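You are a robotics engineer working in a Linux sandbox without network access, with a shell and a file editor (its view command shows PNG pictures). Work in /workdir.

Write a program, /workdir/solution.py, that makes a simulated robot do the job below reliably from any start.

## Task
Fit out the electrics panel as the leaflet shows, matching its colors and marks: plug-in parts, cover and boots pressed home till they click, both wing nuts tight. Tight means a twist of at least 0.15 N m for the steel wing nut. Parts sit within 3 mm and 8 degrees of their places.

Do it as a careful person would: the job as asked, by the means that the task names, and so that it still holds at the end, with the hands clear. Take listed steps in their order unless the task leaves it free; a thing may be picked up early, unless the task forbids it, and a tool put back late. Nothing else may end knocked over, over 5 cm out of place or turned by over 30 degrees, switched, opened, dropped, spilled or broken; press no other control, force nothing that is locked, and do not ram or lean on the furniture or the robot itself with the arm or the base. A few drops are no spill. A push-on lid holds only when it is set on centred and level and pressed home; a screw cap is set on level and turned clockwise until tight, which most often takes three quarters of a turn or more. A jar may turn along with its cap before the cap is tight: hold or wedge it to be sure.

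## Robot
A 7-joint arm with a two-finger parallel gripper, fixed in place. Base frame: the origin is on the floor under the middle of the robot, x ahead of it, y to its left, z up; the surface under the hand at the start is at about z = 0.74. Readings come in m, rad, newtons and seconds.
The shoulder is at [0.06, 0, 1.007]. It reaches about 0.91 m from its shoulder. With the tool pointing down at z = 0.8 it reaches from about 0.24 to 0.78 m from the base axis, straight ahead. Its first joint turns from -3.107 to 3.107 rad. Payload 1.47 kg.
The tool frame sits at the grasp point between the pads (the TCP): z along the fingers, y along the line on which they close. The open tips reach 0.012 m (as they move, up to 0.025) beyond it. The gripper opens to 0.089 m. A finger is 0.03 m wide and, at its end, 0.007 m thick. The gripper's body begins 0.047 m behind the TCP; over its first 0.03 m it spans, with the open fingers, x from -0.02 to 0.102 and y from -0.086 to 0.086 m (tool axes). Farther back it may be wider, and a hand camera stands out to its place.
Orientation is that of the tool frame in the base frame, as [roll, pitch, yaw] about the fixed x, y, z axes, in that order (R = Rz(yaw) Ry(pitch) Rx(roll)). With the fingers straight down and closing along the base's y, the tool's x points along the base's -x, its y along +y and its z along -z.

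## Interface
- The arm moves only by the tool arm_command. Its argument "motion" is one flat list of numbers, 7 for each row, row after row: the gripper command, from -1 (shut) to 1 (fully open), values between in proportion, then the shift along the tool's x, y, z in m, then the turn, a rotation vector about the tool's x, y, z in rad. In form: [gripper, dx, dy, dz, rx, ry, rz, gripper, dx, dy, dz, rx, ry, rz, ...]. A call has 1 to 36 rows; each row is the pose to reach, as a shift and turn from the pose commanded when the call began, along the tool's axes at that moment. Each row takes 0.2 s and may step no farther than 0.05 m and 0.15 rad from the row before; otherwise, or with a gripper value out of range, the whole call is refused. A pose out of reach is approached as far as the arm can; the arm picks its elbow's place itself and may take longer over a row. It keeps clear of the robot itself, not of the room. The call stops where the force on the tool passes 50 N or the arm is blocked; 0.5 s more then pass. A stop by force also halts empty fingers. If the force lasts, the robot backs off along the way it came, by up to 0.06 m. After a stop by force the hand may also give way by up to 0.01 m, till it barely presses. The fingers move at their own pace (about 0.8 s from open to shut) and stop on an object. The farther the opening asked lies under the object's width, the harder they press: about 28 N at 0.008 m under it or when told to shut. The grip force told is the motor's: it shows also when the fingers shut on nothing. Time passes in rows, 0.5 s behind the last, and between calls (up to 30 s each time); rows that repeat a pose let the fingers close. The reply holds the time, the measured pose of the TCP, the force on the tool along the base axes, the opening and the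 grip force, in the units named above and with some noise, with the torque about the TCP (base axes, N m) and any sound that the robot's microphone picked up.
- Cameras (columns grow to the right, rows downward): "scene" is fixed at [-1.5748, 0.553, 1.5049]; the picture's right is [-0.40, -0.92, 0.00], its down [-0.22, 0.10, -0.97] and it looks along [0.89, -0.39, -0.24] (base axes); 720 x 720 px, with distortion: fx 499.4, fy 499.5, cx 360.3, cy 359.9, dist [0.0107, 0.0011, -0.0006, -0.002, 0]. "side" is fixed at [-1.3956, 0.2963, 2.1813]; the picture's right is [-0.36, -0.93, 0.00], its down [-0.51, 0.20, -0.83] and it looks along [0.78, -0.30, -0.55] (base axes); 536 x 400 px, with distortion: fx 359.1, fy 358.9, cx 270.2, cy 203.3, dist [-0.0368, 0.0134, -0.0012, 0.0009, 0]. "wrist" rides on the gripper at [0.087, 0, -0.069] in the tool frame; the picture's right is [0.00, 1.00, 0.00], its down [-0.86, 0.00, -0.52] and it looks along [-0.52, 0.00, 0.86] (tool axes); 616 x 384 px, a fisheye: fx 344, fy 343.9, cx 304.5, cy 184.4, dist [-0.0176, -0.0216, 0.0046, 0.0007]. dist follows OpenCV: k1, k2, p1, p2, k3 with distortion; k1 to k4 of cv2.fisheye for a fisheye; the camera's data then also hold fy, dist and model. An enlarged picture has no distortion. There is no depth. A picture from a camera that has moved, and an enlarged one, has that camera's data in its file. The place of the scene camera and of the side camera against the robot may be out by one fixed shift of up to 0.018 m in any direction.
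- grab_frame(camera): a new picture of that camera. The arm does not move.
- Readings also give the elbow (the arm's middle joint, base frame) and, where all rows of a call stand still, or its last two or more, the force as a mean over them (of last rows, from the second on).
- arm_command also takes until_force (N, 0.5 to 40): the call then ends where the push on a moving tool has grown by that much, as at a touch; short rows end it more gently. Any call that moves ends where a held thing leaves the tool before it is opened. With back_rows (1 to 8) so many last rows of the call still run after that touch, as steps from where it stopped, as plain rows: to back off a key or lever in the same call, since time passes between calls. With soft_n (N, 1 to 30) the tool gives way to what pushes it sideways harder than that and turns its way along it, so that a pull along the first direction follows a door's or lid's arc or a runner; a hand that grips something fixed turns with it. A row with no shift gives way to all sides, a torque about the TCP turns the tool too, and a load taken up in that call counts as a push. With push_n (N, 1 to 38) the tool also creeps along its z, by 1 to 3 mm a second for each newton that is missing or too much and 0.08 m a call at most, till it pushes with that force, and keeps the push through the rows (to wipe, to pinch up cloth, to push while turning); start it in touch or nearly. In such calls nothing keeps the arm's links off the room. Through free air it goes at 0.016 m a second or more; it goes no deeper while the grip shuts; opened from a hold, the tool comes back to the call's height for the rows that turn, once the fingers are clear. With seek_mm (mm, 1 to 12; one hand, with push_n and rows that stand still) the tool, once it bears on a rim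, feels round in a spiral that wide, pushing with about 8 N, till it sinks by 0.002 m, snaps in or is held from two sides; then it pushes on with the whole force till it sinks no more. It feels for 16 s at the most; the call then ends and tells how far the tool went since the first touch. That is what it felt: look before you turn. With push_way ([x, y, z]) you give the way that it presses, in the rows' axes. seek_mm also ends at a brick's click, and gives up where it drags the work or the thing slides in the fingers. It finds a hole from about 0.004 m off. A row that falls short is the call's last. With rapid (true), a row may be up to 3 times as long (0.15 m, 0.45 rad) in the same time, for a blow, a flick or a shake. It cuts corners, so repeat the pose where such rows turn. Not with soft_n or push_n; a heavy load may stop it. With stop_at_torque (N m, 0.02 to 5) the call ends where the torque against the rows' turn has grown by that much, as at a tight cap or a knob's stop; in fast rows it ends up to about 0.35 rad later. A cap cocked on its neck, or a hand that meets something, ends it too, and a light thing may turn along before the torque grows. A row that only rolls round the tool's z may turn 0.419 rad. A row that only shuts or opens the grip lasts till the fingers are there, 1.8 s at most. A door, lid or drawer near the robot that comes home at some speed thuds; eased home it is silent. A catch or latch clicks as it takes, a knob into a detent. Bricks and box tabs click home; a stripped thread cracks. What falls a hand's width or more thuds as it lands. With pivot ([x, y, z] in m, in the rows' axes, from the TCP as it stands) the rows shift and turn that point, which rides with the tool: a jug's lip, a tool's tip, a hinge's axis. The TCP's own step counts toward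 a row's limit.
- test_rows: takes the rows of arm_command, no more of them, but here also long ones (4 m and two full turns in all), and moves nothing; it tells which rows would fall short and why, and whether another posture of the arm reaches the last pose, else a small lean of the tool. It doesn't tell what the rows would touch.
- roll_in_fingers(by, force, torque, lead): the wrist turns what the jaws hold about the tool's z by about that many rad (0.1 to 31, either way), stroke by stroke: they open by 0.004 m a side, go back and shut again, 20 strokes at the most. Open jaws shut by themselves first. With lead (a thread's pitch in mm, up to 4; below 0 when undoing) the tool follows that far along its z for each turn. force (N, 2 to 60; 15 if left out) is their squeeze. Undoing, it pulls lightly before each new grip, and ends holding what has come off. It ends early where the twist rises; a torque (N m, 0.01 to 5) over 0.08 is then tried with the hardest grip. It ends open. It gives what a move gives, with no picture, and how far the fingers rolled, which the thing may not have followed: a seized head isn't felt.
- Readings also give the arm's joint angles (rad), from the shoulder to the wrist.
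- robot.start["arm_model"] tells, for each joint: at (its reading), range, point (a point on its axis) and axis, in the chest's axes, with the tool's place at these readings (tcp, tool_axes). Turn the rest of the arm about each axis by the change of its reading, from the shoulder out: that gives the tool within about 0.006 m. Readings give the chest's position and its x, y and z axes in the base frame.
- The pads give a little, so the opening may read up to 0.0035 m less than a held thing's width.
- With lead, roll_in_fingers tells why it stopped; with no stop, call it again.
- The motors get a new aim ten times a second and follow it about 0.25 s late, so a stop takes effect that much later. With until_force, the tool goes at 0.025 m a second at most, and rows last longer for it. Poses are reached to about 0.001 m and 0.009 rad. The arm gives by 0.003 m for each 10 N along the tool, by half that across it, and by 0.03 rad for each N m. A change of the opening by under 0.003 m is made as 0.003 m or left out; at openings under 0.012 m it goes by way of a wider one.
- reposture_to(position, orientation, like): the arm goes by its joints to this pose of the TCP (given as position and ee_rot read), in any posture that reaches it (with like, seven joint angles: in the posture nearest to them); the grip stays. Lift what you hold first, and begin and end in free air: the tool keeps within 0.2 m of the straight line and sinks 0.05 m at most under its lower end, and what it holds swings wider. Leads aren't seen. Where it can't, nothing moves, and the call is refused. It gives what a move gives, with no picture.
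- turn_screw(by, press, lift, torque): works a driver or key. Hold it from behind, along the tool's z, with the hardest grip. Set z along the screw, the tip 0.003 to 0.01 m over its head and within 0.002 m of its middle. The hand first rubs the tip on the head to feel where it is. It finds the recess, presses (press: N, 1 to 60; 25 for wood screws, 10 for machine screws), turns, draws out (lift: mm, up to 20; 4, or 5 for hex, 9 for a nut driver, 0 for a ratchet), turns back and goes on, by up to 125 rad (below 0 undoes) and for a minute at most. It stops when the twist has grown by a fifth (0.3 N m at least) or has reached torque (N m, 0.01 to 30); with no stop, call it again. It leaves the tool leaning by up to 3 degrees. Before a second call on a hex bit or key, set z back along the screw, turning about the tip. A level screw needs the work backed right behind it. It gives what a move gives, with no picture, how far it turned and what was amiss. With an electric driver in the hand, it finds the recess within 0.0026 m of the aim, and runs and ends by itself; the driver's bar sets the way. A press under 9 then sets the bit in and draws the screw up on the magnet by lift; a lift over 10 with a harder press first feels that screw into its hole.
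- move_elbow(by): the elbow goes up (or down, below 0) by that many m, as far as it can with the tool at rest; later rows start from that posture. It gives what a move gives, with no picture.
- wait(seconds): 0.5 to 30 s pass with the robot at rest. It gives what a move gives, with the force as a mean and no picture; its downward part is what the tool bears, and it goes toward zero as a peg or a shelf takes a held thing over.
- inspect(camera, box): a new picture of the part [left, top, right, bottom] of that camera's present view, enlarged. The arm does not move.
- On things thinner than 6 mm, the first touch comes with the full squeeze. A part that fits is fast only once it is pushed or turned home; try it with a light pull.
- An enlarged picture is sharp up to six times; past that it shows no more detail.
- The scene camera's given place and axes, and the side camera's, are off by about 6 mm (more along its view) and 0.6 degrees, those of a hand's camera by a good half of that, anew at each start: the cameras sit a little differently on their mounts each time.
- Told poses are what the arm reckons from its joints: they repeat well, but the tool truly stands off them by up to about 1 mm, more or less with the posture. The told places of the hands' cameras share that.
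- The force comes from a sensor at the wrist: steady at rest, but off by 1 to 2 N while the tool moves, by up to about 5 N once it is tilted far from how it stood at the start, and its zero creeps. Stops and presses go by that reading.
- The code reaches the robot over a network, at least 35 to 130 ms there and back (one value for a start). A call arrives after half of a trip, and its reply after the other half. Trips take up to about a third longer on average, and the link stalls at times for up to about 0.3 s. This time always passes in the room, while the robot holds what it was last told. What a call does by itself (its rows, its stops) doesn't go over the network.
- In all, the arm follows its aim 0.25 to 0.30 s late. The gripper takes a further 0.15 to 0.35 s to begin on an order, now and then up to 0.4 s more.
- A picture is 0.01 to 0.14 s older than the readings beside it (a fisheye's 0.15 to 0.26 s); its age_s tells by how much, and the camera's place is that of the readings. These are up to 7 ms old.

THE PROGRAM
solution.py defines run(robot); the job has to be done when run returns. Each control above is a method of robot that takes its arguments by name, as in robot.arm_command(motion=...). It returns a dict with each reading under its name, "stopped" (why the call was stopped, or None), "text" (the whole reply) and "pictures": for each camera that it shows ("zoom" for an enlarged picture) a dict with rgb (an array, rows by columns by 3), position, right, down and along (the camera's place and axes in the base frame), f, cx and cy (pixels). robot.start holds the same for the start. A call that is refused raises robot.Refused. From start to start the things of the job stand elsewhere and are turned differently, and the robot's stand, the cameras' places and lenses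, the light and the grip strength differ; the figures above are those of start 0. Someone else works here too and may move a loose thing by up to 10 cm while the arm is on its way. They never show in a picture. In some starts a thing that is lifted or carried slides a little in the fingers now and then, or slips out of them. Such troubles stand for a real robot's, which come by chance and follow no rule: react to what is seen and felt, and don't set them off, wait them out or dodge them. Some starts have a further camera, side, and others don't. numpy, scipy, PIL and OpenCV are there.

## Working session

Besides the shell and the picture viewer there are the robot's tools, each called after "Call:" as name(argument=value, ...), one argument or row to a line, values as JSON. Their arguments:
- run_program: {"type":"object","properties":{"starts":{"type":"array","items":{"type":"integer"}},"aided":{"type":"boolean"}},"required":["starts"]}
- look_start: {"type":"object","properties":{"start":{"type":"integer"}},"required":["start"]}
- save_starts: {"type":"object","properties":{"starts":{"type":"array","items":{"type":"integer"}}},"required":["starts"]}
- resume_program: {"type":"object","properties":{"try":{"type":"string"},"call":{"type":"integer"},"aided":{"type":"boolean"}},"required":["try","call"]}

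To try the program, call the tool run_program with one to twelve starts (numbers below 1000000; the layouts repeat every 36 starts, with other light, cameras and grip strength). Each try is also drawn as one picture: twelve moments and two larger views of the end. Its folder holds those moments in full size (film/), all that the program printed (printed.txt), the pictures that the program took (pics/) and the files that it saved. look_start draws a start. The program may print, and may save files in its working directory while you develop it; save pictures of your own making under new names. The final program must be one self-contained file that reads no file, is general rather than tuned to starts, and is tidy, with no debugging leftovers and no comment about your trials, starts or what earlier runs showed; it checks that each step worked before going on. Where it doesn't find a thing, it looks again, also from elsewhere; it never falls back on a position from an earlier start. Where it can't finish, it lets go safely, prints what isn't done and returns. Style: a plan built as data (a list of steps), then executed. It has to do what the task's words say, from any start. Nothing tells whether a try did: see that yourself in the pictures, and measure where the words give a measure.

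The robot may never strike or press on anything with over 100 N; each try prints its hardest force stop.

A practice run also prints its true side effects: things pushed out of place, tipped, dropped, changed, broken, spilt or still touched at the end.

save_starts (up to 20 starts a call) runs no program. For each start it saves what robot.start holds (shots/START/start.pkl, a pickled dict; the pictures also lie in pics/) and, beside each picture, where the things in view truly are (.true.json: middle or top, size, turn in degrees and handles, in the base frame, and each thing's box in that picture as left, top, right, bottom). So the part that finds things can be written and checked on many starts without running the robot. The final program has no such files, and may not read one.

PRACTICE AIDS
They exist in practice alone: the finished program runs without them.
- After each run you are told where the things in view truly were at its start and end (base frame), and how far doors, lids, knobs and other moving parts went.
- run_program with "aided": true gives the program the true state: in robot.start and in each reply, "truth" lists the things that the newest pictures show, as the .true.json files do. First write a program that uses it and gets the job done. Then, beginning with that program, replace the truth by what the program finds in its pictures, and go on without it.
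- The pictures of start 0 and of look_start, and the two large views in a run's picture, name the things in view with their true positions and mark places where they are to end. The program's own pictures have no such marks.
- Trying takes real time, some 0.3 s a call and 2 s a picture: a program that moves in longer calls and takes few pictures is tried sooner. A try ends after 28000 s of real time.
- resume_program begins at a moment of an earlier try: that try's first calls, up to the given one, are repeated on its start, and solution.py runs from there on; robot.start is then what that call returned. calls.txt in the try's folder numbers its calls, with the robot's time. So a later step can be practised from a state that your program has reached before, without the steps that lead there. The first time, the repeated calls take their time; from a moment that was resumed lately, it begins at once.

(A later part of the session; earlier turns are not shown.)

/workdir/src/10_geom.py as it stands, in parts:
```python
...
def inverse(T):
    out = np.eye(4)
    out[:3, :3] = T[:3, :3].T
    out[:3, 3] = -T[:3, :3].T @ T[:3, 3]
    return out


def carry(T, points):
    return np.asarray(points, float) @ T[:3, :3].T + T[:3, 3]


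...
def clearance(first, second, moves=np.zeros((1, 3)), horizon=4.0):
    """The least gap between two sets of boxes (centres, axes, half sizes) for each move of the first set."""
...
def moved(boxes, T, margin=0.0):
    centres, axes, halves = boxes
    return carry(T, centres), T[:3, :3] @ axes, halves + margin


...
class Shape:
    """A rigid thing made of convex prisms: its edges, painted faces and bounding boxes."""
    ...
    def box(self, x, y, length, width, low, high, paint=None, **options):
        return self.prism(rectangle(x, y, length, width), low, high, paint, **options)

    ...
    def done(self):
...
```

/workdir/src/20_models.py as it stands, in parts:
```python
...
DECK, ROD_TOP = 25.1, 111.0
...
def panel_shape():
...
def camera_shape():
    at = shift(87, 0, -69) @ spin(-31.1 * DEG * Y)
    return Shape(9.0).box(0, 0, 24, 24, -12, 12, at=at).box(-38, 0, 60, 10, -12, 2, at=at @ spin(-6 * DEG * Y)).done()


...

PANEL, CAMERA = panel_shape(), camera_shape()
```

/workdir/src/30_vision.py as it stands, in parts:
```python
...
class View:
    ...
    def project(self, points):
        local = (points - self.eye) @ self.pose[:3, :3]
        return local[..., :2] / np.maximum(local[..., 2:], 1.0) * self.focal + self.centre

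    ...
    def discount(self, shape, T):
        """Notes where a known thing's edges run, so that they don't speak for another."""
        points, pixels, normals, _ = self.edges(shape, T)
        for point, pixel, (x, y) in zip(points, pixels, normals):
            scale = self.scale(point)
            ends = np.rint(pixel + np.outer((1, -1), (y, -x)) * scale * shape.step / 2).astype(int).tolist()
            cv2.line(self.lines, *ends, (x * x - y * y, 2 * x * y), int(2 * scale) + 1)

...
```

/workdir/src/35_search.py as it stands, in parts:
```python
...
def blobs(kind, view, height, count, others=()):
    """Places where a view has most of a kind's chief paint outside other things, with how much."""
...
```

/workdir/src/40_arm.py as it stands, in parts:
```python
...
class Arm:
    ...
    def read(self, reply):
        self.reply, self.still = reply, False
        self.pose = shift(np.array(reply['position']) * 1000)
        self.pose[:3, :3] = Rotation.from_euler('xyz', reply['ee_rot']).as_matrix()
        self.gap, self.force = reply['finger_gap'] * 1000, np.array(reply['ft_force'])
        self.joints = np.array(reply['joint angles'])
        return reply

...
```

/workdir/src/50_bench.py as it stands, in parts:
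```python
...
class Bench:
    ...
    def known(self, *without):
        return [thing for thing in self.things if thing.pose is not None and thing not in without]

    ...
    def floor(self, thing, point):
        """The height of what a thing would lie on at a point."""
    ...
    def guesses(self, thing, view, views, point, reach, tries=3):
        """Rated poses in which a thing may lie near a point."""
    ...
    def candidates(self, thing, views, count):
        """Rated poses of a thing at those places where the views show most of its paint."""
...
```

```bash
cd /workdir && cat src/40_arm.py src/50_bench.py x2.py dev.py build.py
```

```text
# ---------------------------------------------------------------- the arm

LENS = shift(87, 0, -69) @ spin(-0.5428 * Y) @ spin(90 * DEG * Z)
TABLE = 740.0


def hand_pose(point, face, lean=0.0):
    """The tool at a point with its camera on the side `face` and its fingers pointing that way by `lean`."""
    return frame(level(face), -Z, point) @ spin(lean * Y)


class Chain:
    """The arm's kinematics."""

    def __init__(self, start):
        model = start['arm_model']
        axes, origin = np.array(start['chest axes']).T, np.array(start['chest position']) * 1000
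        self.zero, self.limits = np.array(model['at']), np.array(model['range'])
        self.points = np.array(model['point']) * 1000 @ axes.T + origin
        self.axes = unit(model['axis']) @ axes.T
        self.tool = shift(axes @ np.array(model['tcp']) * 1000 + origin)
        self.tool[:3, :3] = Rotation.from_matrix(axes @ np.array(model['tool_axes']).T).as_matrix()

    def forward(self, q):
        T, points, axes = np.eye(4), [], []
        for point, axis, angle in zip(self.points, self.axes, q - self.zero):
            points.append(carry(T, point))
            axes.append(T[:3, :3] @ axis)
            joint = spin(axis * angle)
            joint[:3, 3] = point - joint[:3, :3] @ point
            T = T @ joint
        return T @ self.tool, np.array(points), np.array(axes)

    def solve(self, goal, near=None):
        """Joint angles with the elbow up (or near given ones) and every joint well inside its range, or None."""
        wrist = carry(goal, (0, 0, -250)) - self.points[0]
        if np.linalg.norm(wrist) > 790:
            return None
        q = np.array([heading(wrist), 0.2, 0, 1.4, 0, 1.2, 0]) if near is None else near
        low, high = self.limits[:, 0] + 0.12, self.limits[:, 1] - 0.12
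        low[6], high[6] = -np.inf, np.inf
        pull = np.diag([0, 0, 2e-4, 0, 1e-5, 0, 0]) * (near is None)
        for _ in range(40):
            T, points, axes = self.forward(q)
            error = np.r_[(goal[:3, 3] - T[:3, 3]) / 300, cv2.Rodrigues(goal[:3, :3] @ T[:3, :3].T)[0].ravel()]
            J = np.hstack([np.cross(axes, T[:3, 3] - points) / 300, axes]).T
            step = np.linalg.solve(J.T @ J + pull + 1e-3 * np.eye(7), J.T @ error - pull @ q)
            before, q = q, np.clip(q + step / max(1.0, np.abs(step).max() / 0.5), low, high)
            if np.abs(q - before).max() < 0.01:
                break
        q[6] = (q[6] + np.pi) % (2 * np.pi) - np.pi
        return q if np.linalg.norm(error) < 0.012 and abs(q[6]) < self.limits[6, 1] - 0.2 else None

    def swing(self, first, last, depth=2):
        """Postures that lead from one to another without the tool sagging or swinging wide."""
        A, B, M = (self.forward(q)[0] for q in (first, last, (first + last) / 2))
        off = M[:3, 3] - (A[:3, 3] + B[:3, 3]) / 2
        if depth and (not -25 < off[2] < 50 or np.linalg.norm(off) > 120):
            middle = self.solve(shift(-off[2] * Z) @ M, (first + last) / 2)
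            if middle is not None:
                return self.swing(first, middle, depth - 1) + self.swing(middle, last, depth - 1)
        return [last]


class Trouble(Exception):
    """A step didn't go as planned."""


class Arm:
    """Moves the tool to poses and takes pictures."""

    def __init__(self, robot):
        self.robot, self.chain = robot, Chain(robot.start)
        self.mount = np.eye(4)
        self.lens = robot.start['pictures']['wrist']
        self.read(robot.start)
        self.opening, self.seat = self.gap, inverse(self.pose) @ camera_pose(self.lens)

    def read(self, reply):
        self.reply, self.still = reply, False
        self.pose = shift(np.array(reply['position']) * 1000)
        self.pose[:3, :3] = Rotation.from_euler('xyz', reply['ee_rot']).as_matrix()
        self.gap, self.force = reply['finger_gap'] * 1000, np.array(reply['ft_force'])
        self.joints = np.array(reply['joint angles'])
        return reply

    def rows(self, poses):
        back, grip = inverse(self.pose), float(np.clip(self.opening / 44.4 - 1, -1, 1))
        return [float(v) for T in poses for v in (grip, *(back @ T)[:3, 3] / 1000, *rotvec(back @ T))]

    def send(self, poses, **options):
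        for first in range(0, len(poses), 36):
            self.read(self.robot.arm_command(motion=self.rows(poses[first:first + 36]), **options))
            if self.reply['stopped']:
                break
        return self.reply

    def line(self, goal, step=20.0, turn=0.1, rest=1, start=None, **options):
        return self.send(between(self.pose if start is None else start, goal, step, turn) + [goal] * rest, **options)

    def grip(self, opening):
        self.opening = opening
        return self.send([self.pose] * 3)

    def route(self, goal, obstacles, load):
        """The lowest free way to a pose: where to rise to, and the postures from there."""
        hand = joined([hand_boxes(round(self.gap)), *load])
        for height in TABLE + np.array([0, 60, 90, 130, 180, 240, 320, 400]):
            start, end = (shift(max(height - T[2, 3], 0) * Z) @ T for T in (self.pose, goal))
            first, last = self.chain.solve(start, self.joints), self.chain.solve(end)
            if first is None or last is None:
                continue
            stops = self.chain.swing(first, last)
            way = [q for a, b in zip([first] + stops, stops) for q in np.linspace(a, b, 2 + int(abs(b - a).max() / 0.07))]
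            if all(clearance(moved(hand, self.chain.forward(q)[0]), obstacles, horizon=13)[0] > 12 for q in way):
                return start, stops
        raise Trouble('there is no free way')

    def travel(self, goal, obstacles, load=()):
        distance, angle = apart(self.pose, goal)
        if distance > 8 or angle > 0.15:
            start, stops = self.route(goal, obstacles, load)
            if start[2, 3] > self.pose[2, 3] + 1:
                self.line(start, step=30, rest=0)
            for q in stops:
                T = goal if apart(self.chain.forward(q)[0], goal)[0] < 5 else self.chain.forward(q)[0]
                angles = Rotation.from_matrix(T[:3, :3]).as_euler('xyz')
                try:
                    self.read(self.robot.reposture_to(position=(T[:3, 3] / 1000).tolist(),
                                                      orientation=angles.tolist(), like=q.tolist()))
                except self.robot.Refused as refusal:
                    raise Trouble(f'the arm refused a move ({refusal})')
                self.confirm(T)
        if apart(self.pose, goal)[0] > 2:
            self.line(goal, step=30)
            self.confirm(goal)

    def confirm(self, goal):
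        distance, angle = apart(self.pose, goal)
        if distance > 6 or angle > 0.06:
            raise Trouble(f'the arm fell short ({self.reply["stopped"]})')

    def rest(self):
        if not self.still:
            self.read(self.robot.wait(seconds=0.5))
            self.still = True

    def camera(self):
        return self.pose @ self.seat @ self.mount

    def pixel(self, points):
        """Where points lie in the wrist camera's fisheye picture."""
        local = carry(inverse(self.camera()), points)
        angle = np.arctan2(np.linalg.norm(local[..., :2], axis=-1), local[..., 2])
        bent = angle * np.polyval([*self.lens['dist'][::-1], 1], angle ** 2)
        return unit(local[..., :2]) * bent[..., None] * self.lens['f'] + (self.lens['cx'], self.lens['cy'])

    def picture(self, points, margin=0.0):
        """An enlarged picture that holds these points."""
        self.rest()
        points = np.atleast_2d(points)
        pixels = self.pixel(points)
        margin *= self.lens['f'] / np.linalg.norm(points.mean(0) - self.camera()[:3, 3])
        size = np.array(self.lens['rgb'].shape[1::-1])
        low = np.clip(pixels.min(0) - margin, 0, size - 20)
        high = np.clip(pixels.max(0) + margin, low + 20, size)
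        return self.robot.inspect(camera='wrist', box=[float(v) for v in (*low, *high)])['pictures']['zoom']


def between(A, B, step, turn):
    """Poses from A to B, without A."""
    distance, angle = apart(A, B)
    count = max(1, int(np.ceil(max(distance / step, angle / turn))))
    way, twist = B[:3, 3] - A[:3, 3], rotvec(inverse(A) @ B)
    return [shift(way * k / count) @ A @ spin(twist * k / count) for k in range(1, count + 1)]


# ---------------------------------------------------------------- what is where

class Thing:
    def __init__(self, name, pose=None):
        self.name, self.kind, self.pose = name, KINDS[name], pose
        self.shape, self.fixed = self.kind.shape, False

    def middle(self):
        return carry(self.pose, self.shape.middle)


class Bench:
    """The things on the table, and the looking that keeps track of them."""

    def __init__(self, arm):
        self.arm, self.tint = arm, None
        self.panel = Thing('panel')
        self.panel.fixed = True
        self.things = [self.panel]

    def known(self, *without):
        return [thing for thing in self.things if thing.pose is not None and thing not in without]

    def others(self, *without):
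        return [(thing.shape, thing.pose) for thing in self.known(*without)]

    def table(self):
        return TABLE if self.panel.pose is None else self.panel.pose[2, 3]

    def obstacles(self, *without):
        top = (np.array([[0, 0, self.table() - 100]]), np.eye(3)[None], np.array([[2000, 2000, 100]]))
        return joined([top] + [moved(thing.shape.cases, thing.pose, 0.0 if thing.fixed else 1.5)
                               for thing in self.known(*without)])

    def view(self, points, margin):
        arm = self.arm
        picture = arm.picture(points, margin)
        return View(picture, arm.mount, [(hand_shape(round(arm.gap)), arm.pose)], self.tint)

    def face(self, point, distance, side, tilt):
        """Brings the camera to look at a point from one side, or from as near to that as the arm can."""
        obstacles = self.obstacles()
        tries = [(turn, tip) for turn in (0, 25, -25, 50, -50, 90, -90, 150) for tip in (0, -15, 15, -30, 30, -45, -60, -80)]
        for turn, tip in sorted(tries, key=lambda t: abs(t[0]) * (0.3 + np.sin(tilt)) + abs(t[1]) * 1.5):
            towards, slant = side + turn * DEG, tilt + tip * DEG
            T = hand_pose((0, 0, 0), towards, 20 * DEG - slant)
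            T[:3, 3] = point + distance * (level(towards) * np.sin(slant) + Z * np.cos(slant)) - carry(T, LENS[:3, 3])
            if abs(slant) > 56 * DEG or clearance(moved(hand_boxes(89), T), obstacles, horizon=16)[0] < 15:
                continue
            if self.arm.chain.solve(T) is not None:
                try:
                    return self.arm.travel(T, obstacles)
                except Trouble:
                    continue
        raise Trouble('the camera cannot get there')

    def find_panel(self):
        kind = self.panel.kind
        for angle in (20, 60, -25, 105, -70):
            point = 520 * level(angle * DEG) + TABLE * Z
            self.face(point, 560, angle * DEG, 0)
            view = self.view(point, 300)
            rough = [T for _, spot, _ in blobs(KINDS['ignition unit'], view, TABLE + DECK, 3)
                     for T in sweep(kind, view, spot - DECK * Z, 110)[:2]]
            rated = [(rating(kind, T, [view]), T) for T in (settle(kind, T, [view]) for T in rough)]
            if rated and max(merit for merit, _ in rated) > 0.45:
                T = max(rated, key=lambda item: item[0])[1]
                self.panel.pose = frame(level(heading(T[:3, 0])), Z, T[:3, 3])
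                return
        raise Trouble('the panel is nowhere to be seen')

    def calibrate(self):
        """Measures the panel's place and the camera's seat from four sides."""
        arm, sightings = self.arm, []
        centre, ahead = carry(self.panel.pose, (0, 0, 15)), heading(self.panel.pose[:3, 0])
        for side, tilt in ((115, 38), (0, 0), (0, 35), (-115, 38)):
            self.face(centre, 380, ahead + side * DEG, tilt * DEG)
            sightings.append((self.view(centre, 140), PANEL, None))
        self.face(carry(self.panel.pose, (60, -330, 0)), 300, ahead, 0)
        for gap in (24, 70):
            arm.grip(gap)
            fingers = self.view(carry(arm.pose, (0, 0, 5)), gap / 2 + 18)
            fingers.cover = []
            sightings.append((fingers, hand_shape(round(arm.gap, 1)), arm.pose))
        arm.mount, self.panel.pose = fit_mount(sightings, arm.mount, self.panel.pose, (5, 4, 3, 2, 1.5, 1, 0.7, 0.5))
        views = [view for view, shape, _ in sightings if shape is PANEL]
        if rating(self.panel.kind, self.panel.pose, views) < 0.45:
            raise Trouble('the panel could not be measured')

    def floor(self, thing, point):
        """The height of what a thing would lie on at a point."""
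        if thing.name in ('pad', 'bar'):
            return self.table() + 15
        heights = np.arange(0.5, 112)[:, None] * Z + np.r_[point[:2], self.table()]
        filled = np.zeros(len(heights), bool)
        for other in self.known(thing):
            if thing.shape.radius < 60 and (other.fixed or other.name in ('rest', 'rack', 'cradle')):
                filled |= other.shape.contains(other.pose, heights)
        return heights[filled, 2].max() + 0.5 if filled.any() else self.table()

    def guesses(self, thing, view, views, point, reach, tries=3):
        """Rated poses in which a thing may lie near a point."""
        others = self.others(thing)
        point = np.r_[point[:2], self.floor(thing, point)]
        views = [v for v in views if v.holds(v.project(point), -thing.shape.radius * v.scale(point) / 2)]
        rough = sweep(thing.kind, view, point, reach, others)[:tries]
        return [(rating(thing.kind, T, views, others), T)
                for T in (settle(thing.kind, T, views, others, 5.0 if len(views) > 1 else 0.5) for T in rough)]

    def candidates(self, thing, views, count):
        """Rated poses of a thing at those places where the views show most of its paint."""
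        kind, places = thing.kind, []
        top = self.floor(thing, np.zeros(3)) + carry(kind.rests[0], kind.shape.hull)[:, 2].max() * 0.8
        masks = [(other.shape, other.pose) for other in self.known(thing, self.panel) if other.name != 'rest']
        spots = [(merit * (1 - np.abs(view.project(point) / view.rgb.shape[0] - 0.5).max() ** 4 * 8), point, bare, view)
                 for view in views for merit, point, bare in blobs(kind, view, top, 12, masks)]
        for _, point, bare, view in sorted(spots, key=lambda spot: -spot[0]):
            x, y, _ = carry(inverse(self.panel.pose), point)
            near = any(np.linalg.norm(point - other) < 0.8 * kind.shape.radius for other, _ in places)
            if (bare > 0.2 or (abs(x) < 115 and abs(y) < 170)) and not near:
                places.append((point, view))
        return [max(self.guesses(thing, view, views, point, 0.6 * kind.shape.radius), key=lambda guess: guess[0])
                for point, view in places[:count]]

    def take_stock(self, things, views):
        """Finds things in the views, one sort after the other."""
        for view in views:
            view.discount(PANEL, self.panel.pose)
        for name in dict.fromkeys(thing.name for thing in things):
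            wanted = [thing for thing in things if thing.name == name]
            found = self.candidates(wanted[0], views, 4 if wanted[0].shape.radius > 30 else 7 + len(wanted))
            self.found = getattr(self, 'found', []) + [(m, name, T) for m, T in found]
            for merit, T in sorted(found, key=lambda guess: -guess[0]):
                if wanted and merit > 0.25 and not self.clashes(wanted[0], T):
                    thing = wanted.pop()
                    thing.pose, thing.merit = T, merit

    def clashes(self, thing, T):
        core = moved(thing.shape.cases, T)
        return any(clearance(core, moved(other.shape.cases, other.pose))[0] < -4.5 for other in self.known(thing))
import pickle,time
np.set_printoptions(precision=2,suppress=True,linewidth=160)
def run(robot):
    a=Arm(robot); b=Bench(a); log=[]; truth=[]
    pic=a.picture
    def picture(points,margin=0.0):
        P=pic(points,margin); log.append(dict(P,tool=a.pose,gap=a.gap,q=a.joints)); return P
    a.picture=picture
    ins=robot.inspect
    class R:
        Refused=robot.Refused; start=robot.start
        def __getattr__(s,n):
            def f(**k):
                o=getattr(robot,n)(**k)
                if n=='inspect': truth.extend(o.get('truth') or [])
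                return o
            return f
    a.robot=R()
    t=time.time()
    try:
        b.find_panel(); b.calibrate()
        print('mount',a.mount[:3,3],rotvec(a.mount)/DEG,'t',a.reply['t'],round(time.time()-t))
        for k,y in enumerate((-440,-220,0,220,440)):
            for x in (-120,130)[::1 if k%2 else -1]:
                p=carry(b.panel.pose,(x,y,0)); b.face(p,520,heading(p),0); b.view(p,165)
        p=carry(b.panel.pose,(300,0,100)); b.face(p,560,heading(p),-25*DEG); b.view(p,260)
    finally:
        pickle.dump(dict(log=log,truth=truth,mount=a.mount,panel=b.panel.pose),open('survey.pkl','wb'))
        print('t',a.reply['t'],round(time.time()-t))
import glob,pickle,sys,time
for _f in sorted(glob.glob('/workdir/src/[0-9]*.py')): exec(compile(open(_f).read(),_f,'exec'))
np.set_printoptions(precision=2,suppress=True,linewidth=160)
def load(f): return pickle.load(open(f,'rb'))
def overlay(v,items,others=(),gain=1):
    im=np.ascontiguousarray((255*(v.rgb/255)**(1/gain)).astype(np.uint8)[:,:,::-1])
    for shape,T in items:
        p,px,n,o=v.edges(shape,T,others)
        for q,k in zip(px,o): cv2.circle(im,tuple(np.round(q*8).astype(int)),9,(255,0,255) if k else (0,255,0),-1,cv2.LINE_AA,3)
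    return im
def sheet(ims,cols,out='/workdir/m.png',sc=1,rot=False):
    ims=[cv2.resize(i[::-1,::-1] if rot else i,None,fx=sc,fy=sc,interpolation=cv2.INTER_AREA) for i in ims]
    H=max(i.shape[0] for i in ims); W=max(i.shape[1] for i in ims)
    M=np.zeros((-(-len(ims)//cols)*H,cols*W,3),np.uint8)
    for k,i in enumerate(ims): M[k//cols*H:k//cols*H+i.shape[0],k%cols*W:k%cols*W+i.shape[1]]=i
    cv2.imwrite(out,M)
def show(T): return 'p=%s r=%s'%(T[:3,3].round(2),(Rotation.from_matrix(T[:3,:3]).as_euler('xyz')/DEG).round(2))
def refine_dims(build,D,free,groups,reaches=(3,2,1,0.6,0.4,0.3,0.3),slack=(1,1,1,.5,.5,.5),others=()):
    """groups: list of [views,T]; returns dims"""
    D=dict(D); nd=len(free); ng=len(groups)
    drift=np.zeros(nd+6*ng)
    prior=np.diag(np.r_[[1/2.**2]*nd,np.tile(1/(np.array(slack)*[1,1,1,DEG,DEG,DEG])**2,ng)])
    for reach in reaches:
        S=build(**D); Sp=[build(**{**D,k:D[k]+1e-4}) for k in free]; B=[]
        for g,(views,T) in enumerate(groups):
            mid=carry(T,S.middle)
            for v in views:
                p,r,o,w=match_edges(v,S,T,reach,others)
                if not len(p): continue
                J=np.zeros((len(p),nd+6*ng))
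                for k,s in enumerate(Sp):
                    q=v.edges(s,T,others)[0]
                    if len(q)==len(p): J[:,k]=((q-p)*r).sum(1)/1e-4
                J[:,nd+6*g:nd+6*g+6]=np.hstack([r,np.cross(p-mid,r)]); B.append((J,o,w))
        J,o,w=joined(B); st=robust_step(J,o,w,reach,prior,drift); drift+=st
        for k,n in enumerate(free): D[n]+=st[k]
        for g in range(ng):
            s=st[nd+6*g:nd+6*g+6]; T=groups[g][1]; mid=carry(T,S.middle); groups[g][1]=shift(mid+s[:3])@spin(s[3:])@shift(-mid)@T
    print({k:round(float(D[k]),2) for k in free},'rms %.3f'%np.sqrt(np.average(np.minimum((o-J@st)**2,.09),weights=w)))
    return D
NAMES={'battery pad':'pad','small battery':'battery','hold-down bar':'bar','steel wing nut':'wing nut','red terminal boot':'red boot','black terminal boot':'black boot','fuse cover':'cover','pad rest':'rest','unit rest':'cradle','fuse strip':'rack'}
ALL=['pad','rack','battery','bar','ignition unit','rest','cover','flasher','cradle']+['relay']*3+['red boot','black boot']+[c+' fuse' for c in('green','red','yellow','beige','blue','white')]+['wing nut']*2
def survey(run):
    D=load(run+'/survey.pkl'); st=int(run.split('start')[1])%36
    a=Arm(type('R',(),dict(start=load(f'/workdir/shots/{st}/start.pkl')))); b=Bench(a); b.panel.pose=D['panel']; a.mount=D['mount']
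    V=[View(P,D['mount'],[(hand_shape(round(P['gap'])),P['tool'])]) for P in D['log']]
    b.tint=np.median([v.tint for v in V[7:17]],0); b.tints=[v.tint for v in V]
    for v in V: v.tint=b.tint
    from tr import truth
    tr={}
    for t in D['truth']+truth(st): tr[(NAMES.get(t['name'],t['name']),tuple(t['centre']))]=t
    return D,b,V,tr
import glob,sys
s=''.join(open(f).read() for f in sorted(glob.glob('/workdir/src/[0-9]*.py')))
for f in sys.argv[1:]: s+='\n\n'+open(f).read()
open('/workdir/solution.py','w').write(s); compile(s,'solution.py','exec')
```

```bash
cd /workdir && ls -la --time-style=full-iso t1[2789].py t20.py src/ | head -30; cat t12.py; echo ------; cat t18.py; echo -----; cat t19.py; echo -----; cat t20.py; ls runs; cat tr.py mont.py
```

```text
-rw-r--r-- 1 agent agent 1142 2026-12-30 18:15:59.037527853 +0000 t12.py
-rw-r--r-- 1 agent agent  658 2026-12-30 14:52:45.656774825 +0000 t17.py
-rw-r--r-- 1 agent agent  522 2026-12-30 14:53:04.690222360 +0000 t18.py
-rw-r--r-- 1 agent agent  394 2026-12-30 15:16:58.225600599 +0000 t19.py
-rw-r--r-- 1 agent agent  424 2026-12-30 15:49:58.661672982 +0000 t20.py

src/:
total 76
drwxr-xr-x 2 agent agent  4096 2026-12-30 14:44:08.097528592 +0000 .
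drwxr-xr-x 7 agent agent  4096 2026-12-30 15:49:58.660419672 +0000 ..
-rw-r--r-- 1 agent agent 10132 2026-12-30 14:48:26.418856767 +0000 10_geom.py
-rw-r--r-- 1 agent agent  5897 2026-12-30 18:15:59.033809553 +0000 20_models.py
-rw-r--r-- 1 agent agent  5474 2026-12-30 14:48:26.418637987 +0000 25_kinds.py
-rw-r--r-- 1 agent agent  9811 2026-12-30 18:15:59.033985853 +0000 30_vision.py
-rw-r--r-- 1 agent agent  5294 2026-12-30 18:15:59.034086093 +0000 35_search.py
-rw-r--r-- 1 agent agent  8377 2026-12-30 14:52:02.520593486 +0000 40_arm.py
-rw-r--r-- 1 agent agent  7638 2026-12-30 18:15:59.034193783 +0000 50_bench.py
exec(open('/workdir/dev.py').read())
for run in sys.argv[1:]:
    D,b,V,tr=survey(run); t=time.time()
    L=Thing('leaflet',find_leaflet(b.panel.pose,V[7:17])); b.things.append(L)
    T=[Thing(n) for n in ALL]; b.things+=T; b.take_stock(T,V[7:17])
    out=['leaf %s'%(inverse(b.panel.pose)@L.pose)[:2,3]]
    for th in T:
        c=[np.array(k[1])*1000 for k in tr if k[0]==th.name]
        if th.pose is None: out.append(th.name+':MISS'); continue
        e=min([np.linalg.norm((th.middle()-x)) for x in c],default=-1)
        own=[x.middle() for x in T if x.name==th.name and x.pose is not None]
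        false=max([m for m,n,P in b.found if n==th.name and min(np.linalg.norm(carry(P,th.shape.middle)-x) for x in own)>th.shape.radius],default=0)
        if e>7.5 or th.merit<0.45 or th.merit-false<0.12: out.append('%s %.2f/%.2f%s'%(th.name,th.merit,false,' ERR%.0f'%e if e>7.5 else ' ?'*(e<0)))
    print(run[9:],'%.0fs'%(time.time()-t),'; '.join(out))
    pickle.dump([(th.name,th.pose) for th in b.things],open(run+'/things.pkl','wb'))
sheet([overlay(v,[(th.shape,th.pose) for th in b.known(b.panel)]) for v in V[7:]],4,sc=0.62,rot=True)
------
exec(open('/workdir/dev.py').read())
mount,TP=load('cal1.pkl')
def rack(l=30,w=190,h=10,p=30,sl=15.5,sw=2.2):
    s=Shape(2.5).box(0,0,l,w,0,h,'white')
    for k in range(6): s.mark(rectangle(0,(k-2.5)*p,sl,sw),h)
    return s.done()
V=[View(load(f'runs/009_start1/rack{k}.pkl'),mount) for k in range(4)]
K=Kind(rack(),'white',UPRIGHT,turns=2); T=settle(K,sweep(K,V[0],np.array([312,-315,740.]),30)[0],V)
refine_dims(rack,dict(l=30,w=190,h=10,p=30,sl=15.5,sw=2.2),['l','w','h','p'],[[[v],T] for v in V],(6,4,3,2,1,.6,.4))
-----
exec(open('/workdir/dev.py').read())
ims=[]
for run in sorted(glob.glob('runs/013*')):
    D,b,V,tr=survey(run); T=dict(load(run+'/things.pkl'))['leaflet']; P=inverse(D['panel'])@T
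    c=[carry(inverse(D['panel']),np.array(k[1])*1000).round() for k in tr if k[0]=='leaflet']
    print(run[9:],show(P),c)
    ims.append(overlay(V[17],[(KINDS['leaflet'].shape,T)]))
sheet(ims,5,sc=0.45,rot=True)
-----
exec(open('/workdir/dev.py').read())
D,b,V,tr=survey('runs/013_start1'); v=V[2]
T=fit(PANEL,D['panel'],[v],(9,9,9,3,3,3),(4,3,2,1,.6,.4))
for sx,sy in ((1,1),(1,-1),(-1,1),(-1,-1)):
    g=np.array([(sx*88+x,3+sy*142+y,7) for x in np.arange(-9,9,.3) for y in np.arange(-9,9,.3)]); px=v.project(carry(T,g))
    if v.holds(px).all():
        m=sample(v.rgb,px)[:,2]>120; print(g[m].mean(0),'r %.1f'%np.sqrt(m.sum()*.09/np.pi))
003_start1
004_start1
005_start1
006_start1
007_start1
008_start1
009_start1
010_start1
011_start1
012_start1
012_start11
013_start1
013_start10
013_start11
013_start16
013_start23
013_start27
013_start28
013_start4
013_start5
013_start9
import json,glob,sys
def truth(i):
    out=[]
    for f in glob.glob(f'/workdir/shots/{i}/pics/*.true.json'):
        for t in json.load(open(f))['things']:
            if not any(o['name']==t['name'] and o['centre']==t['centre'] for o in out): out.append(t)
    return out
if __name__=='__main__':
    for i in map(int,sys.argv[1:]):
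        print('start',i)
        for t in truth(i): print('  ',{k:v for k,v in t.items() if k!='box'})
import sys,cv2,numpy as np
# mont.py out cols scale[r] files...
out=sys.argv[1]; cols=int(sys.argv[2]); sc=sys.argv[3]; rot=sc.endswith('r'); sc=float(sc.rstrip('r'))
ims=[]
for f in sys.argv[4:]:
    i=cv2.imread(f)
    if rot: i=i[::-1,::-1].copy()
    i=cv2.resize(i,None,fx=sc,fy=sc,interpolation=cv2.INTER_AREA if sc<1 else cv2.INTER_CUBIC)
    cv2.putText(i,f.split('/')[-1][:-4],(3,12),0,0.42,(255,0,255),1); ims.append(i)
H=max(i.shape[0] for i in ims); W=max(i.shape[1] for i in ims)
rows=-(-len(ims)//cols); M=np.zeros((rows*H,cols*W,3),np.uint8)
for k,i in enumerate(ims): M[k//cols*H:k//cols*H+i.shape[0],k%cols*W:k%cols*W+i.shape[1]]=i
cv2.imwrite(out,M)
```

View /workdir/start0/pics/000_scene.png

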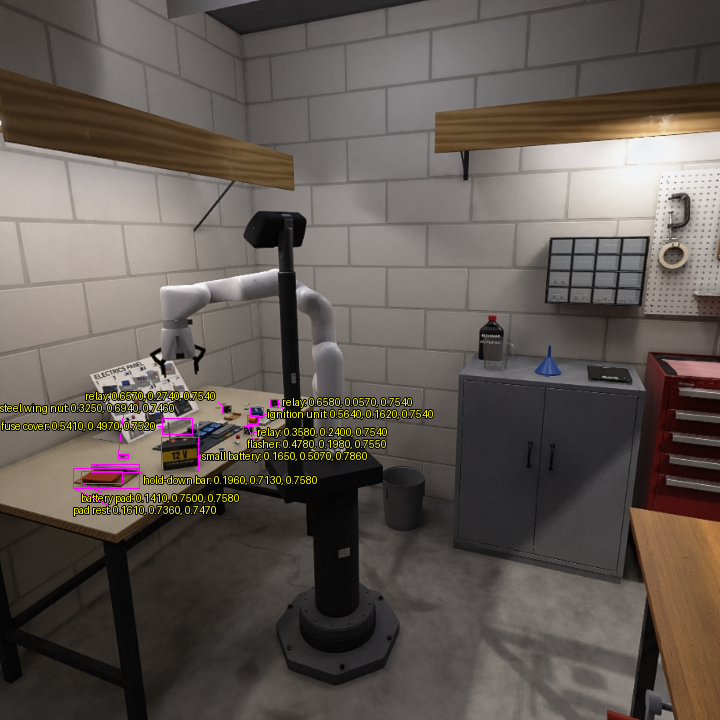

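```bash
cd /workdir && sed -i "s/' ?'\*(e<0)/' ?'*int(e<0)/" t12.py && time python3 t12.py runs/013_start1 && python3 tr.py 1 | cut -c1-200
```

```text
start1 42s leaf [314. 100.]; ignition unit 0.26/0.62 ?; blue fuse 0.33/0.32 ERR228; wing nut:MISS
start 1
   {'name': 'battery pad', 'centre': [0.507, 0.358, 0.758], 'size': [0.057, 0.111, 0.006], 'yaw': -92.0, 'tilt': 0, 'foot_top_z': [0.755, 0.761]}
   {'name': 'small battery', 'centre': [0.563, 0.208, 0.786], 'size': [0.058, 0.112, 0.093], 'yaw': -113.0, 'tilt': 0, 'foot_top_z': [0.74, 0.833]}
   {'name': 'hold-down bar', 'centre': [0.504, 0.292, 0.758], 'size': [0.018, 0.164, 0.006], 'yaw': -92.0, 'tilt': 0, 'foot_top_z': [0.755, 0.761]}
   {'name': 'steel wing nut', 'centre': [0.309, 0.287, 0.746], 'size': [0.034, 0.013, 0.017], 'yaw': 128.0, 'tilt': 90, 'foot_top_z': [0.74, 0.753]}
   {'name': 'red terminal boot', 'centre': [0.396, 0.163, 0.747], 'size': [0.016, 0.016, 0.015], 'yaw': 134.0, 'tilt': 0, 'foot_top_z': [0.74, 0.755]}
   {'name': 'steel wing nut', 'centre': [0.299, 0.011, 0.746], 'size': [0.034, 0.013, 0.017], 'yaw': 117.0, 'tilt': 90, 'foot_top_z': [0.74, 0.753]}
   {'name': 'black terminal boot', 'centre': [0.33, 0.398, 0.747], 'size': [0.016, 0.016, 0.015], 'yaw': -21.0, 'tilt': 0, 'foot_top_z': [0.74, 0.755]}
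   {'name': 'beige fuse', 'centre': [0.634, -0.175, 0.743], 'size': [0.005, 0.019, 0.019], 'yaw': 16.0, 'tilt': 90, 'foot_top_z': [0.74, 0.745]}
   {'name': 'red fuse', 'centre': [0.481, -0.365, 0.743], 'size': [0.005, 0.019, 0.019], 'yaw': 152.0, 'tilt': 90, 'foot_top_z': [0.74, 0.745]}
   {'name': 'blue fuse', 'centre': [0.423, -0.449, 0.743], 'size': [0.005, 0.019, 0.019], 'yaw': -61.0, 'tilt': 90, 'foot_top_z': [0.74, 0.745]}
   {'name': 'yellow fuse', 'centre': [0.29, -0.052, 0.743], 'size': [0.005, 0.019, 0.019], 'yaw': 4.0, 'tilt': 90, 'foot_top_z': [0.74, 0.745]}
   {'name': 'white fuse', 'centre': [0.374, -0.133, 0.749], 'size': [0.005, 0.019, 0.019], 'yaw': -142.0, 'tilt': 90, 'foot_top_z': [0.746, 0.751]}
   {'name': 'green fuse', 'centre': [0.504, -0.165, 0.749], 'size': [0.005, 0.019, 0.019], 'yaw': -115.0, 'tilt': 90, 'foot_top_z': [0.746, 0.751]}
   {'name': 'relay', 'centre': [0.398, -0.276, 0.754], 'size': [0.028, 0.028, 0.036], 'yaw': 54.0, 'tilt': 90, 'foot_top_z': [0.74, 0.768]}
   {'name': 'relay', 'centre': [0.573, -0.24, 0.754], 'size': [0.028, 0.028, 0.036], 'yaw': -140.0, 'tilt': 90, 'foot_top_z': [0.74, 0.768]}
   {'name': 'relay', 'centre': [0.371, -0.514, 0.754], 'size': [0.028, 0.028, 0.036], 'yaw': 125.0, 'tilt': 90, 'foot_top_z': [0.74, 0.768]}
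real	0m42.606s
user	0m42.042s
sys	0m1.032s
```

View /workdir/m.png

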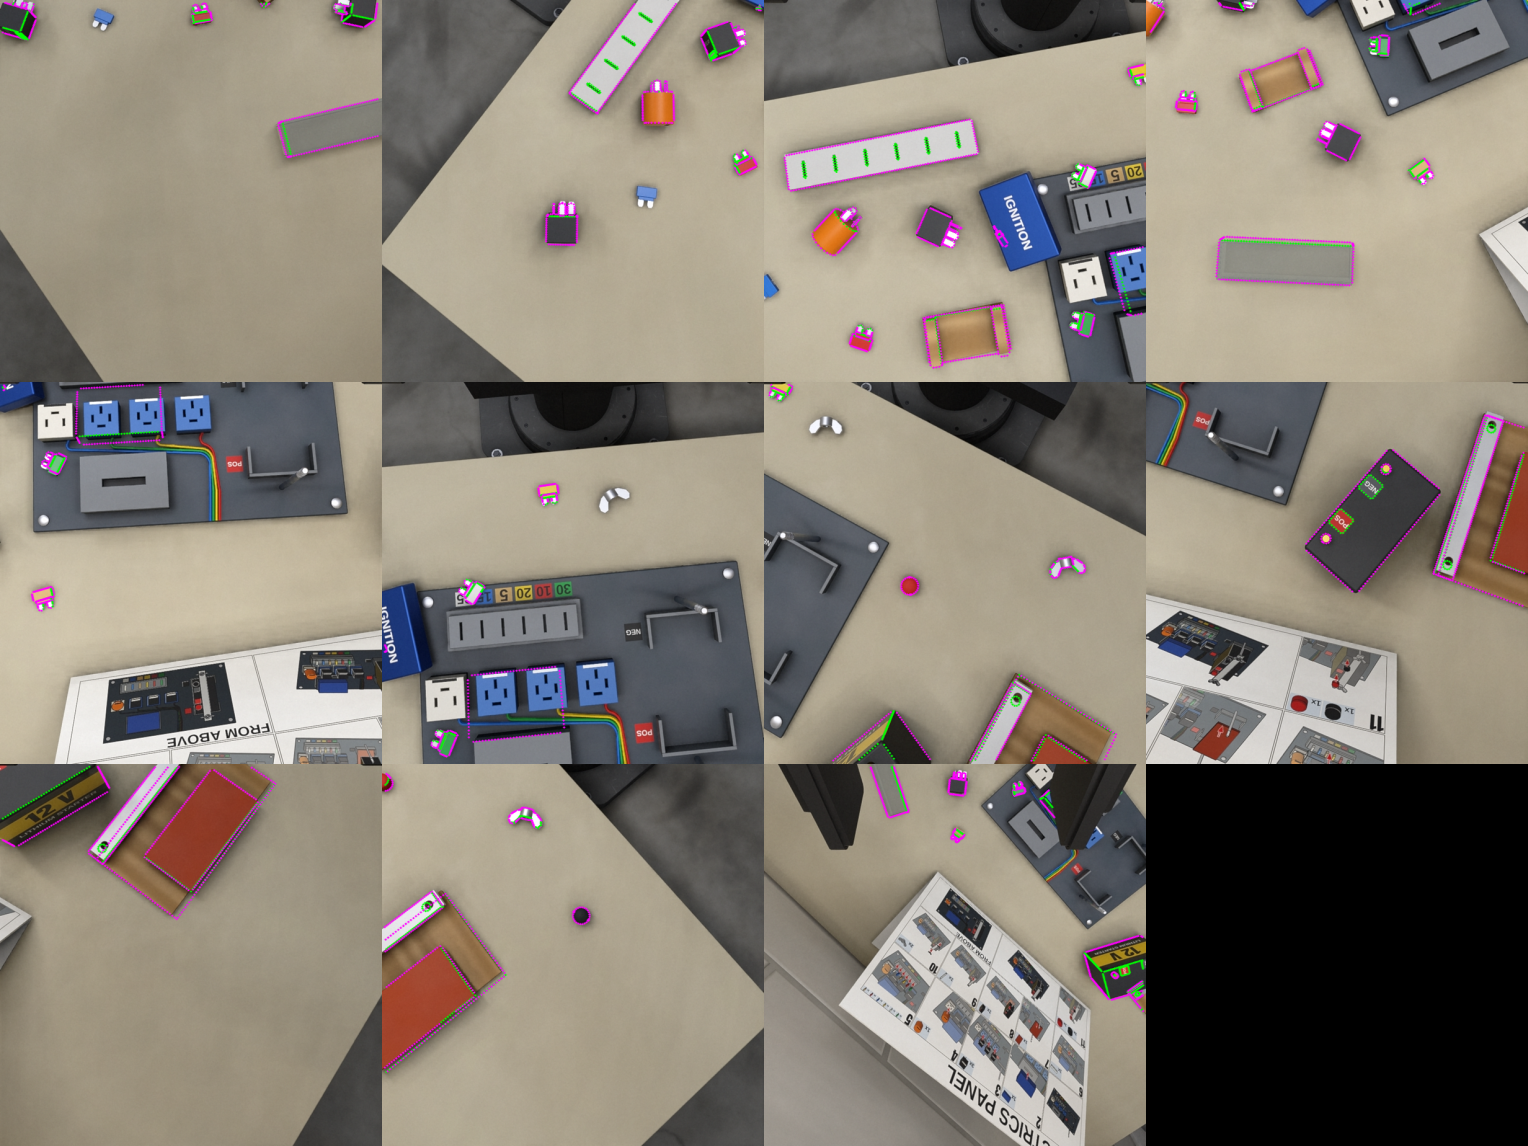

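```bash
cd /workdir && python3 - <<'E'
import re
s=open('src/50_bench.py').read()
old=s[s.index("    def candidates("):]
new='''    def candidates(self, thing, views, count):
        """Rated poses of a thing at those places, on the panel and off it, where the views show most of its paint."""
        kind, places = thing.kind, {True: [], False: []}
        top = self.floor(thing, np.zeros(3)) + carry(kind.rests[0], kind.shape.hull)[:, 2].max() * 0.8
        masks = [(other.shape, other.pose) for other in self.known(thing, self.panel) if other.name != 'rest']
        masks.append((SOCKET_ROW, self.panel.pose))
        spots = [(merit * (1 - np.abs(view.project(point) / view.rgb.shape[0] - 0.5).max() ** 4 * 8), point, bare, view)
                 for view in views for merit, point, bare in blobs(kind, view, top, 20, masks)]
        for _, point, bare, view in sorted(spots, key=lambda spot: -spot[0]):
            x, y, _ = carry(inverse(self.panel.pose), point)
            inside = bool(abs(x) < 108 and abs(y - 3) < 162)
            near = any(np.linalg.norm(point - other) < 0.8 * kind.shape.radius for other, _ in places[inside])
            if (inside or bare > 0.2) and not near:
                places[inside].append((point, view))
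        return [max(self.guesses(thing, view, views, point, 0.6 * kind.shape.radius), key=lambda guess: guess[0])
                for point, view in places[True][:count] + places[False][:count]]

    def take_stock(self, things, views):
        """Finds things in the views, one sort after the other."""
        for view in views:
            view.discount(PANEL, self.panel.pose)
        for name in dict.fromkeys(thing.name for thing in things):
            wanted = [thing for thing in things if thing.name == name]
            found = self.candidates(wanted[0], views, 2 if wanted[0].shape.radius > 30 else 4 + len(wanted))
            self.found = getattr(self, 'found', []) + [(m, name, T) for m, T in found]
            for merit, T in sorted(found, key=lambda guess: -guess[0]):
                if wanted and merit > 0.25 and not self.clashes(wanted[0], T):
                    thing = wanted.pop()
                    thing.pose, thing.merit = T, merit

    def clashes(self, thing, T):
        """Whether a thing at this pose would lie deep inside another."""
        core, depth = moved(thing.shape.cases, T), max(4.5, thing.shape.radius / 4)
        return any(clearance(core, moved(other.shape.cases, other.pose))[0] < -depth for other in self.known(thing))
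'''
open('src/50_bench.py','w').write(s.replace(old,new))
m=open('src/20_models.py').read()
m=m.replace("PANEL, CAMERA = panel_shape(), camera_shape()","PANEL, CAMERA = panel_shape(), camera_shape()\nSOCKET_ROW = Shape(9.0).box(-6, -56.5, 34, 169, 12, DECK).done()")
open('src/20_models.py','w').write(m)
E
export OMP_NUM_THREADS=1 OPENBLAS_NUM_THREADS=1
(python3 t12.py runs/013_start{1,4,5,9,10} > a.txt 2>&1 &) ; python3 t12.py runs/013_start{11,16,23,27,28}; sleep 10; cat a.txt
```

```text
start11 47s leaf [320. -60.]; rest 0.57/0.09 ERR8; green fuse 0.60/0.49; yellow fuse 0.45/0.40; blue fuse 0.41/0.39 ERR9
start16 47s leaf [320.  12.]; bar 0.81/0.20 ERR16; blue fuse 0.72/0.76
start23 44s leaf [260.  84.]; red fuse 0.30/0.31 ERR519
start27 43s leaf [272. 140.]; yellow fuse 0.42/0.41; white fuse 0.41/0.42 ERR38
start28 45s leaf [308. -68.]; battery 0.63/0.58
start1 46s leaf [314. 100.]
start4 44s leaf [290.  84.]
start5 47s leaf [320.  36.]; battery 0.69/0.59; relay 0.47/0.31 ERR9; green fuse 0.61/0.70; red fuse 0.27/0.26 ERR187
start9 44s leaf [326.  20.]; green fuse 0.35/0.34; beige fuse 0.49/0.38; blue fuse 0.47/0.42; wing nut 0.41/0.30
start10 44s leaf [326.  44.]; battery 0.63/0.55
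```

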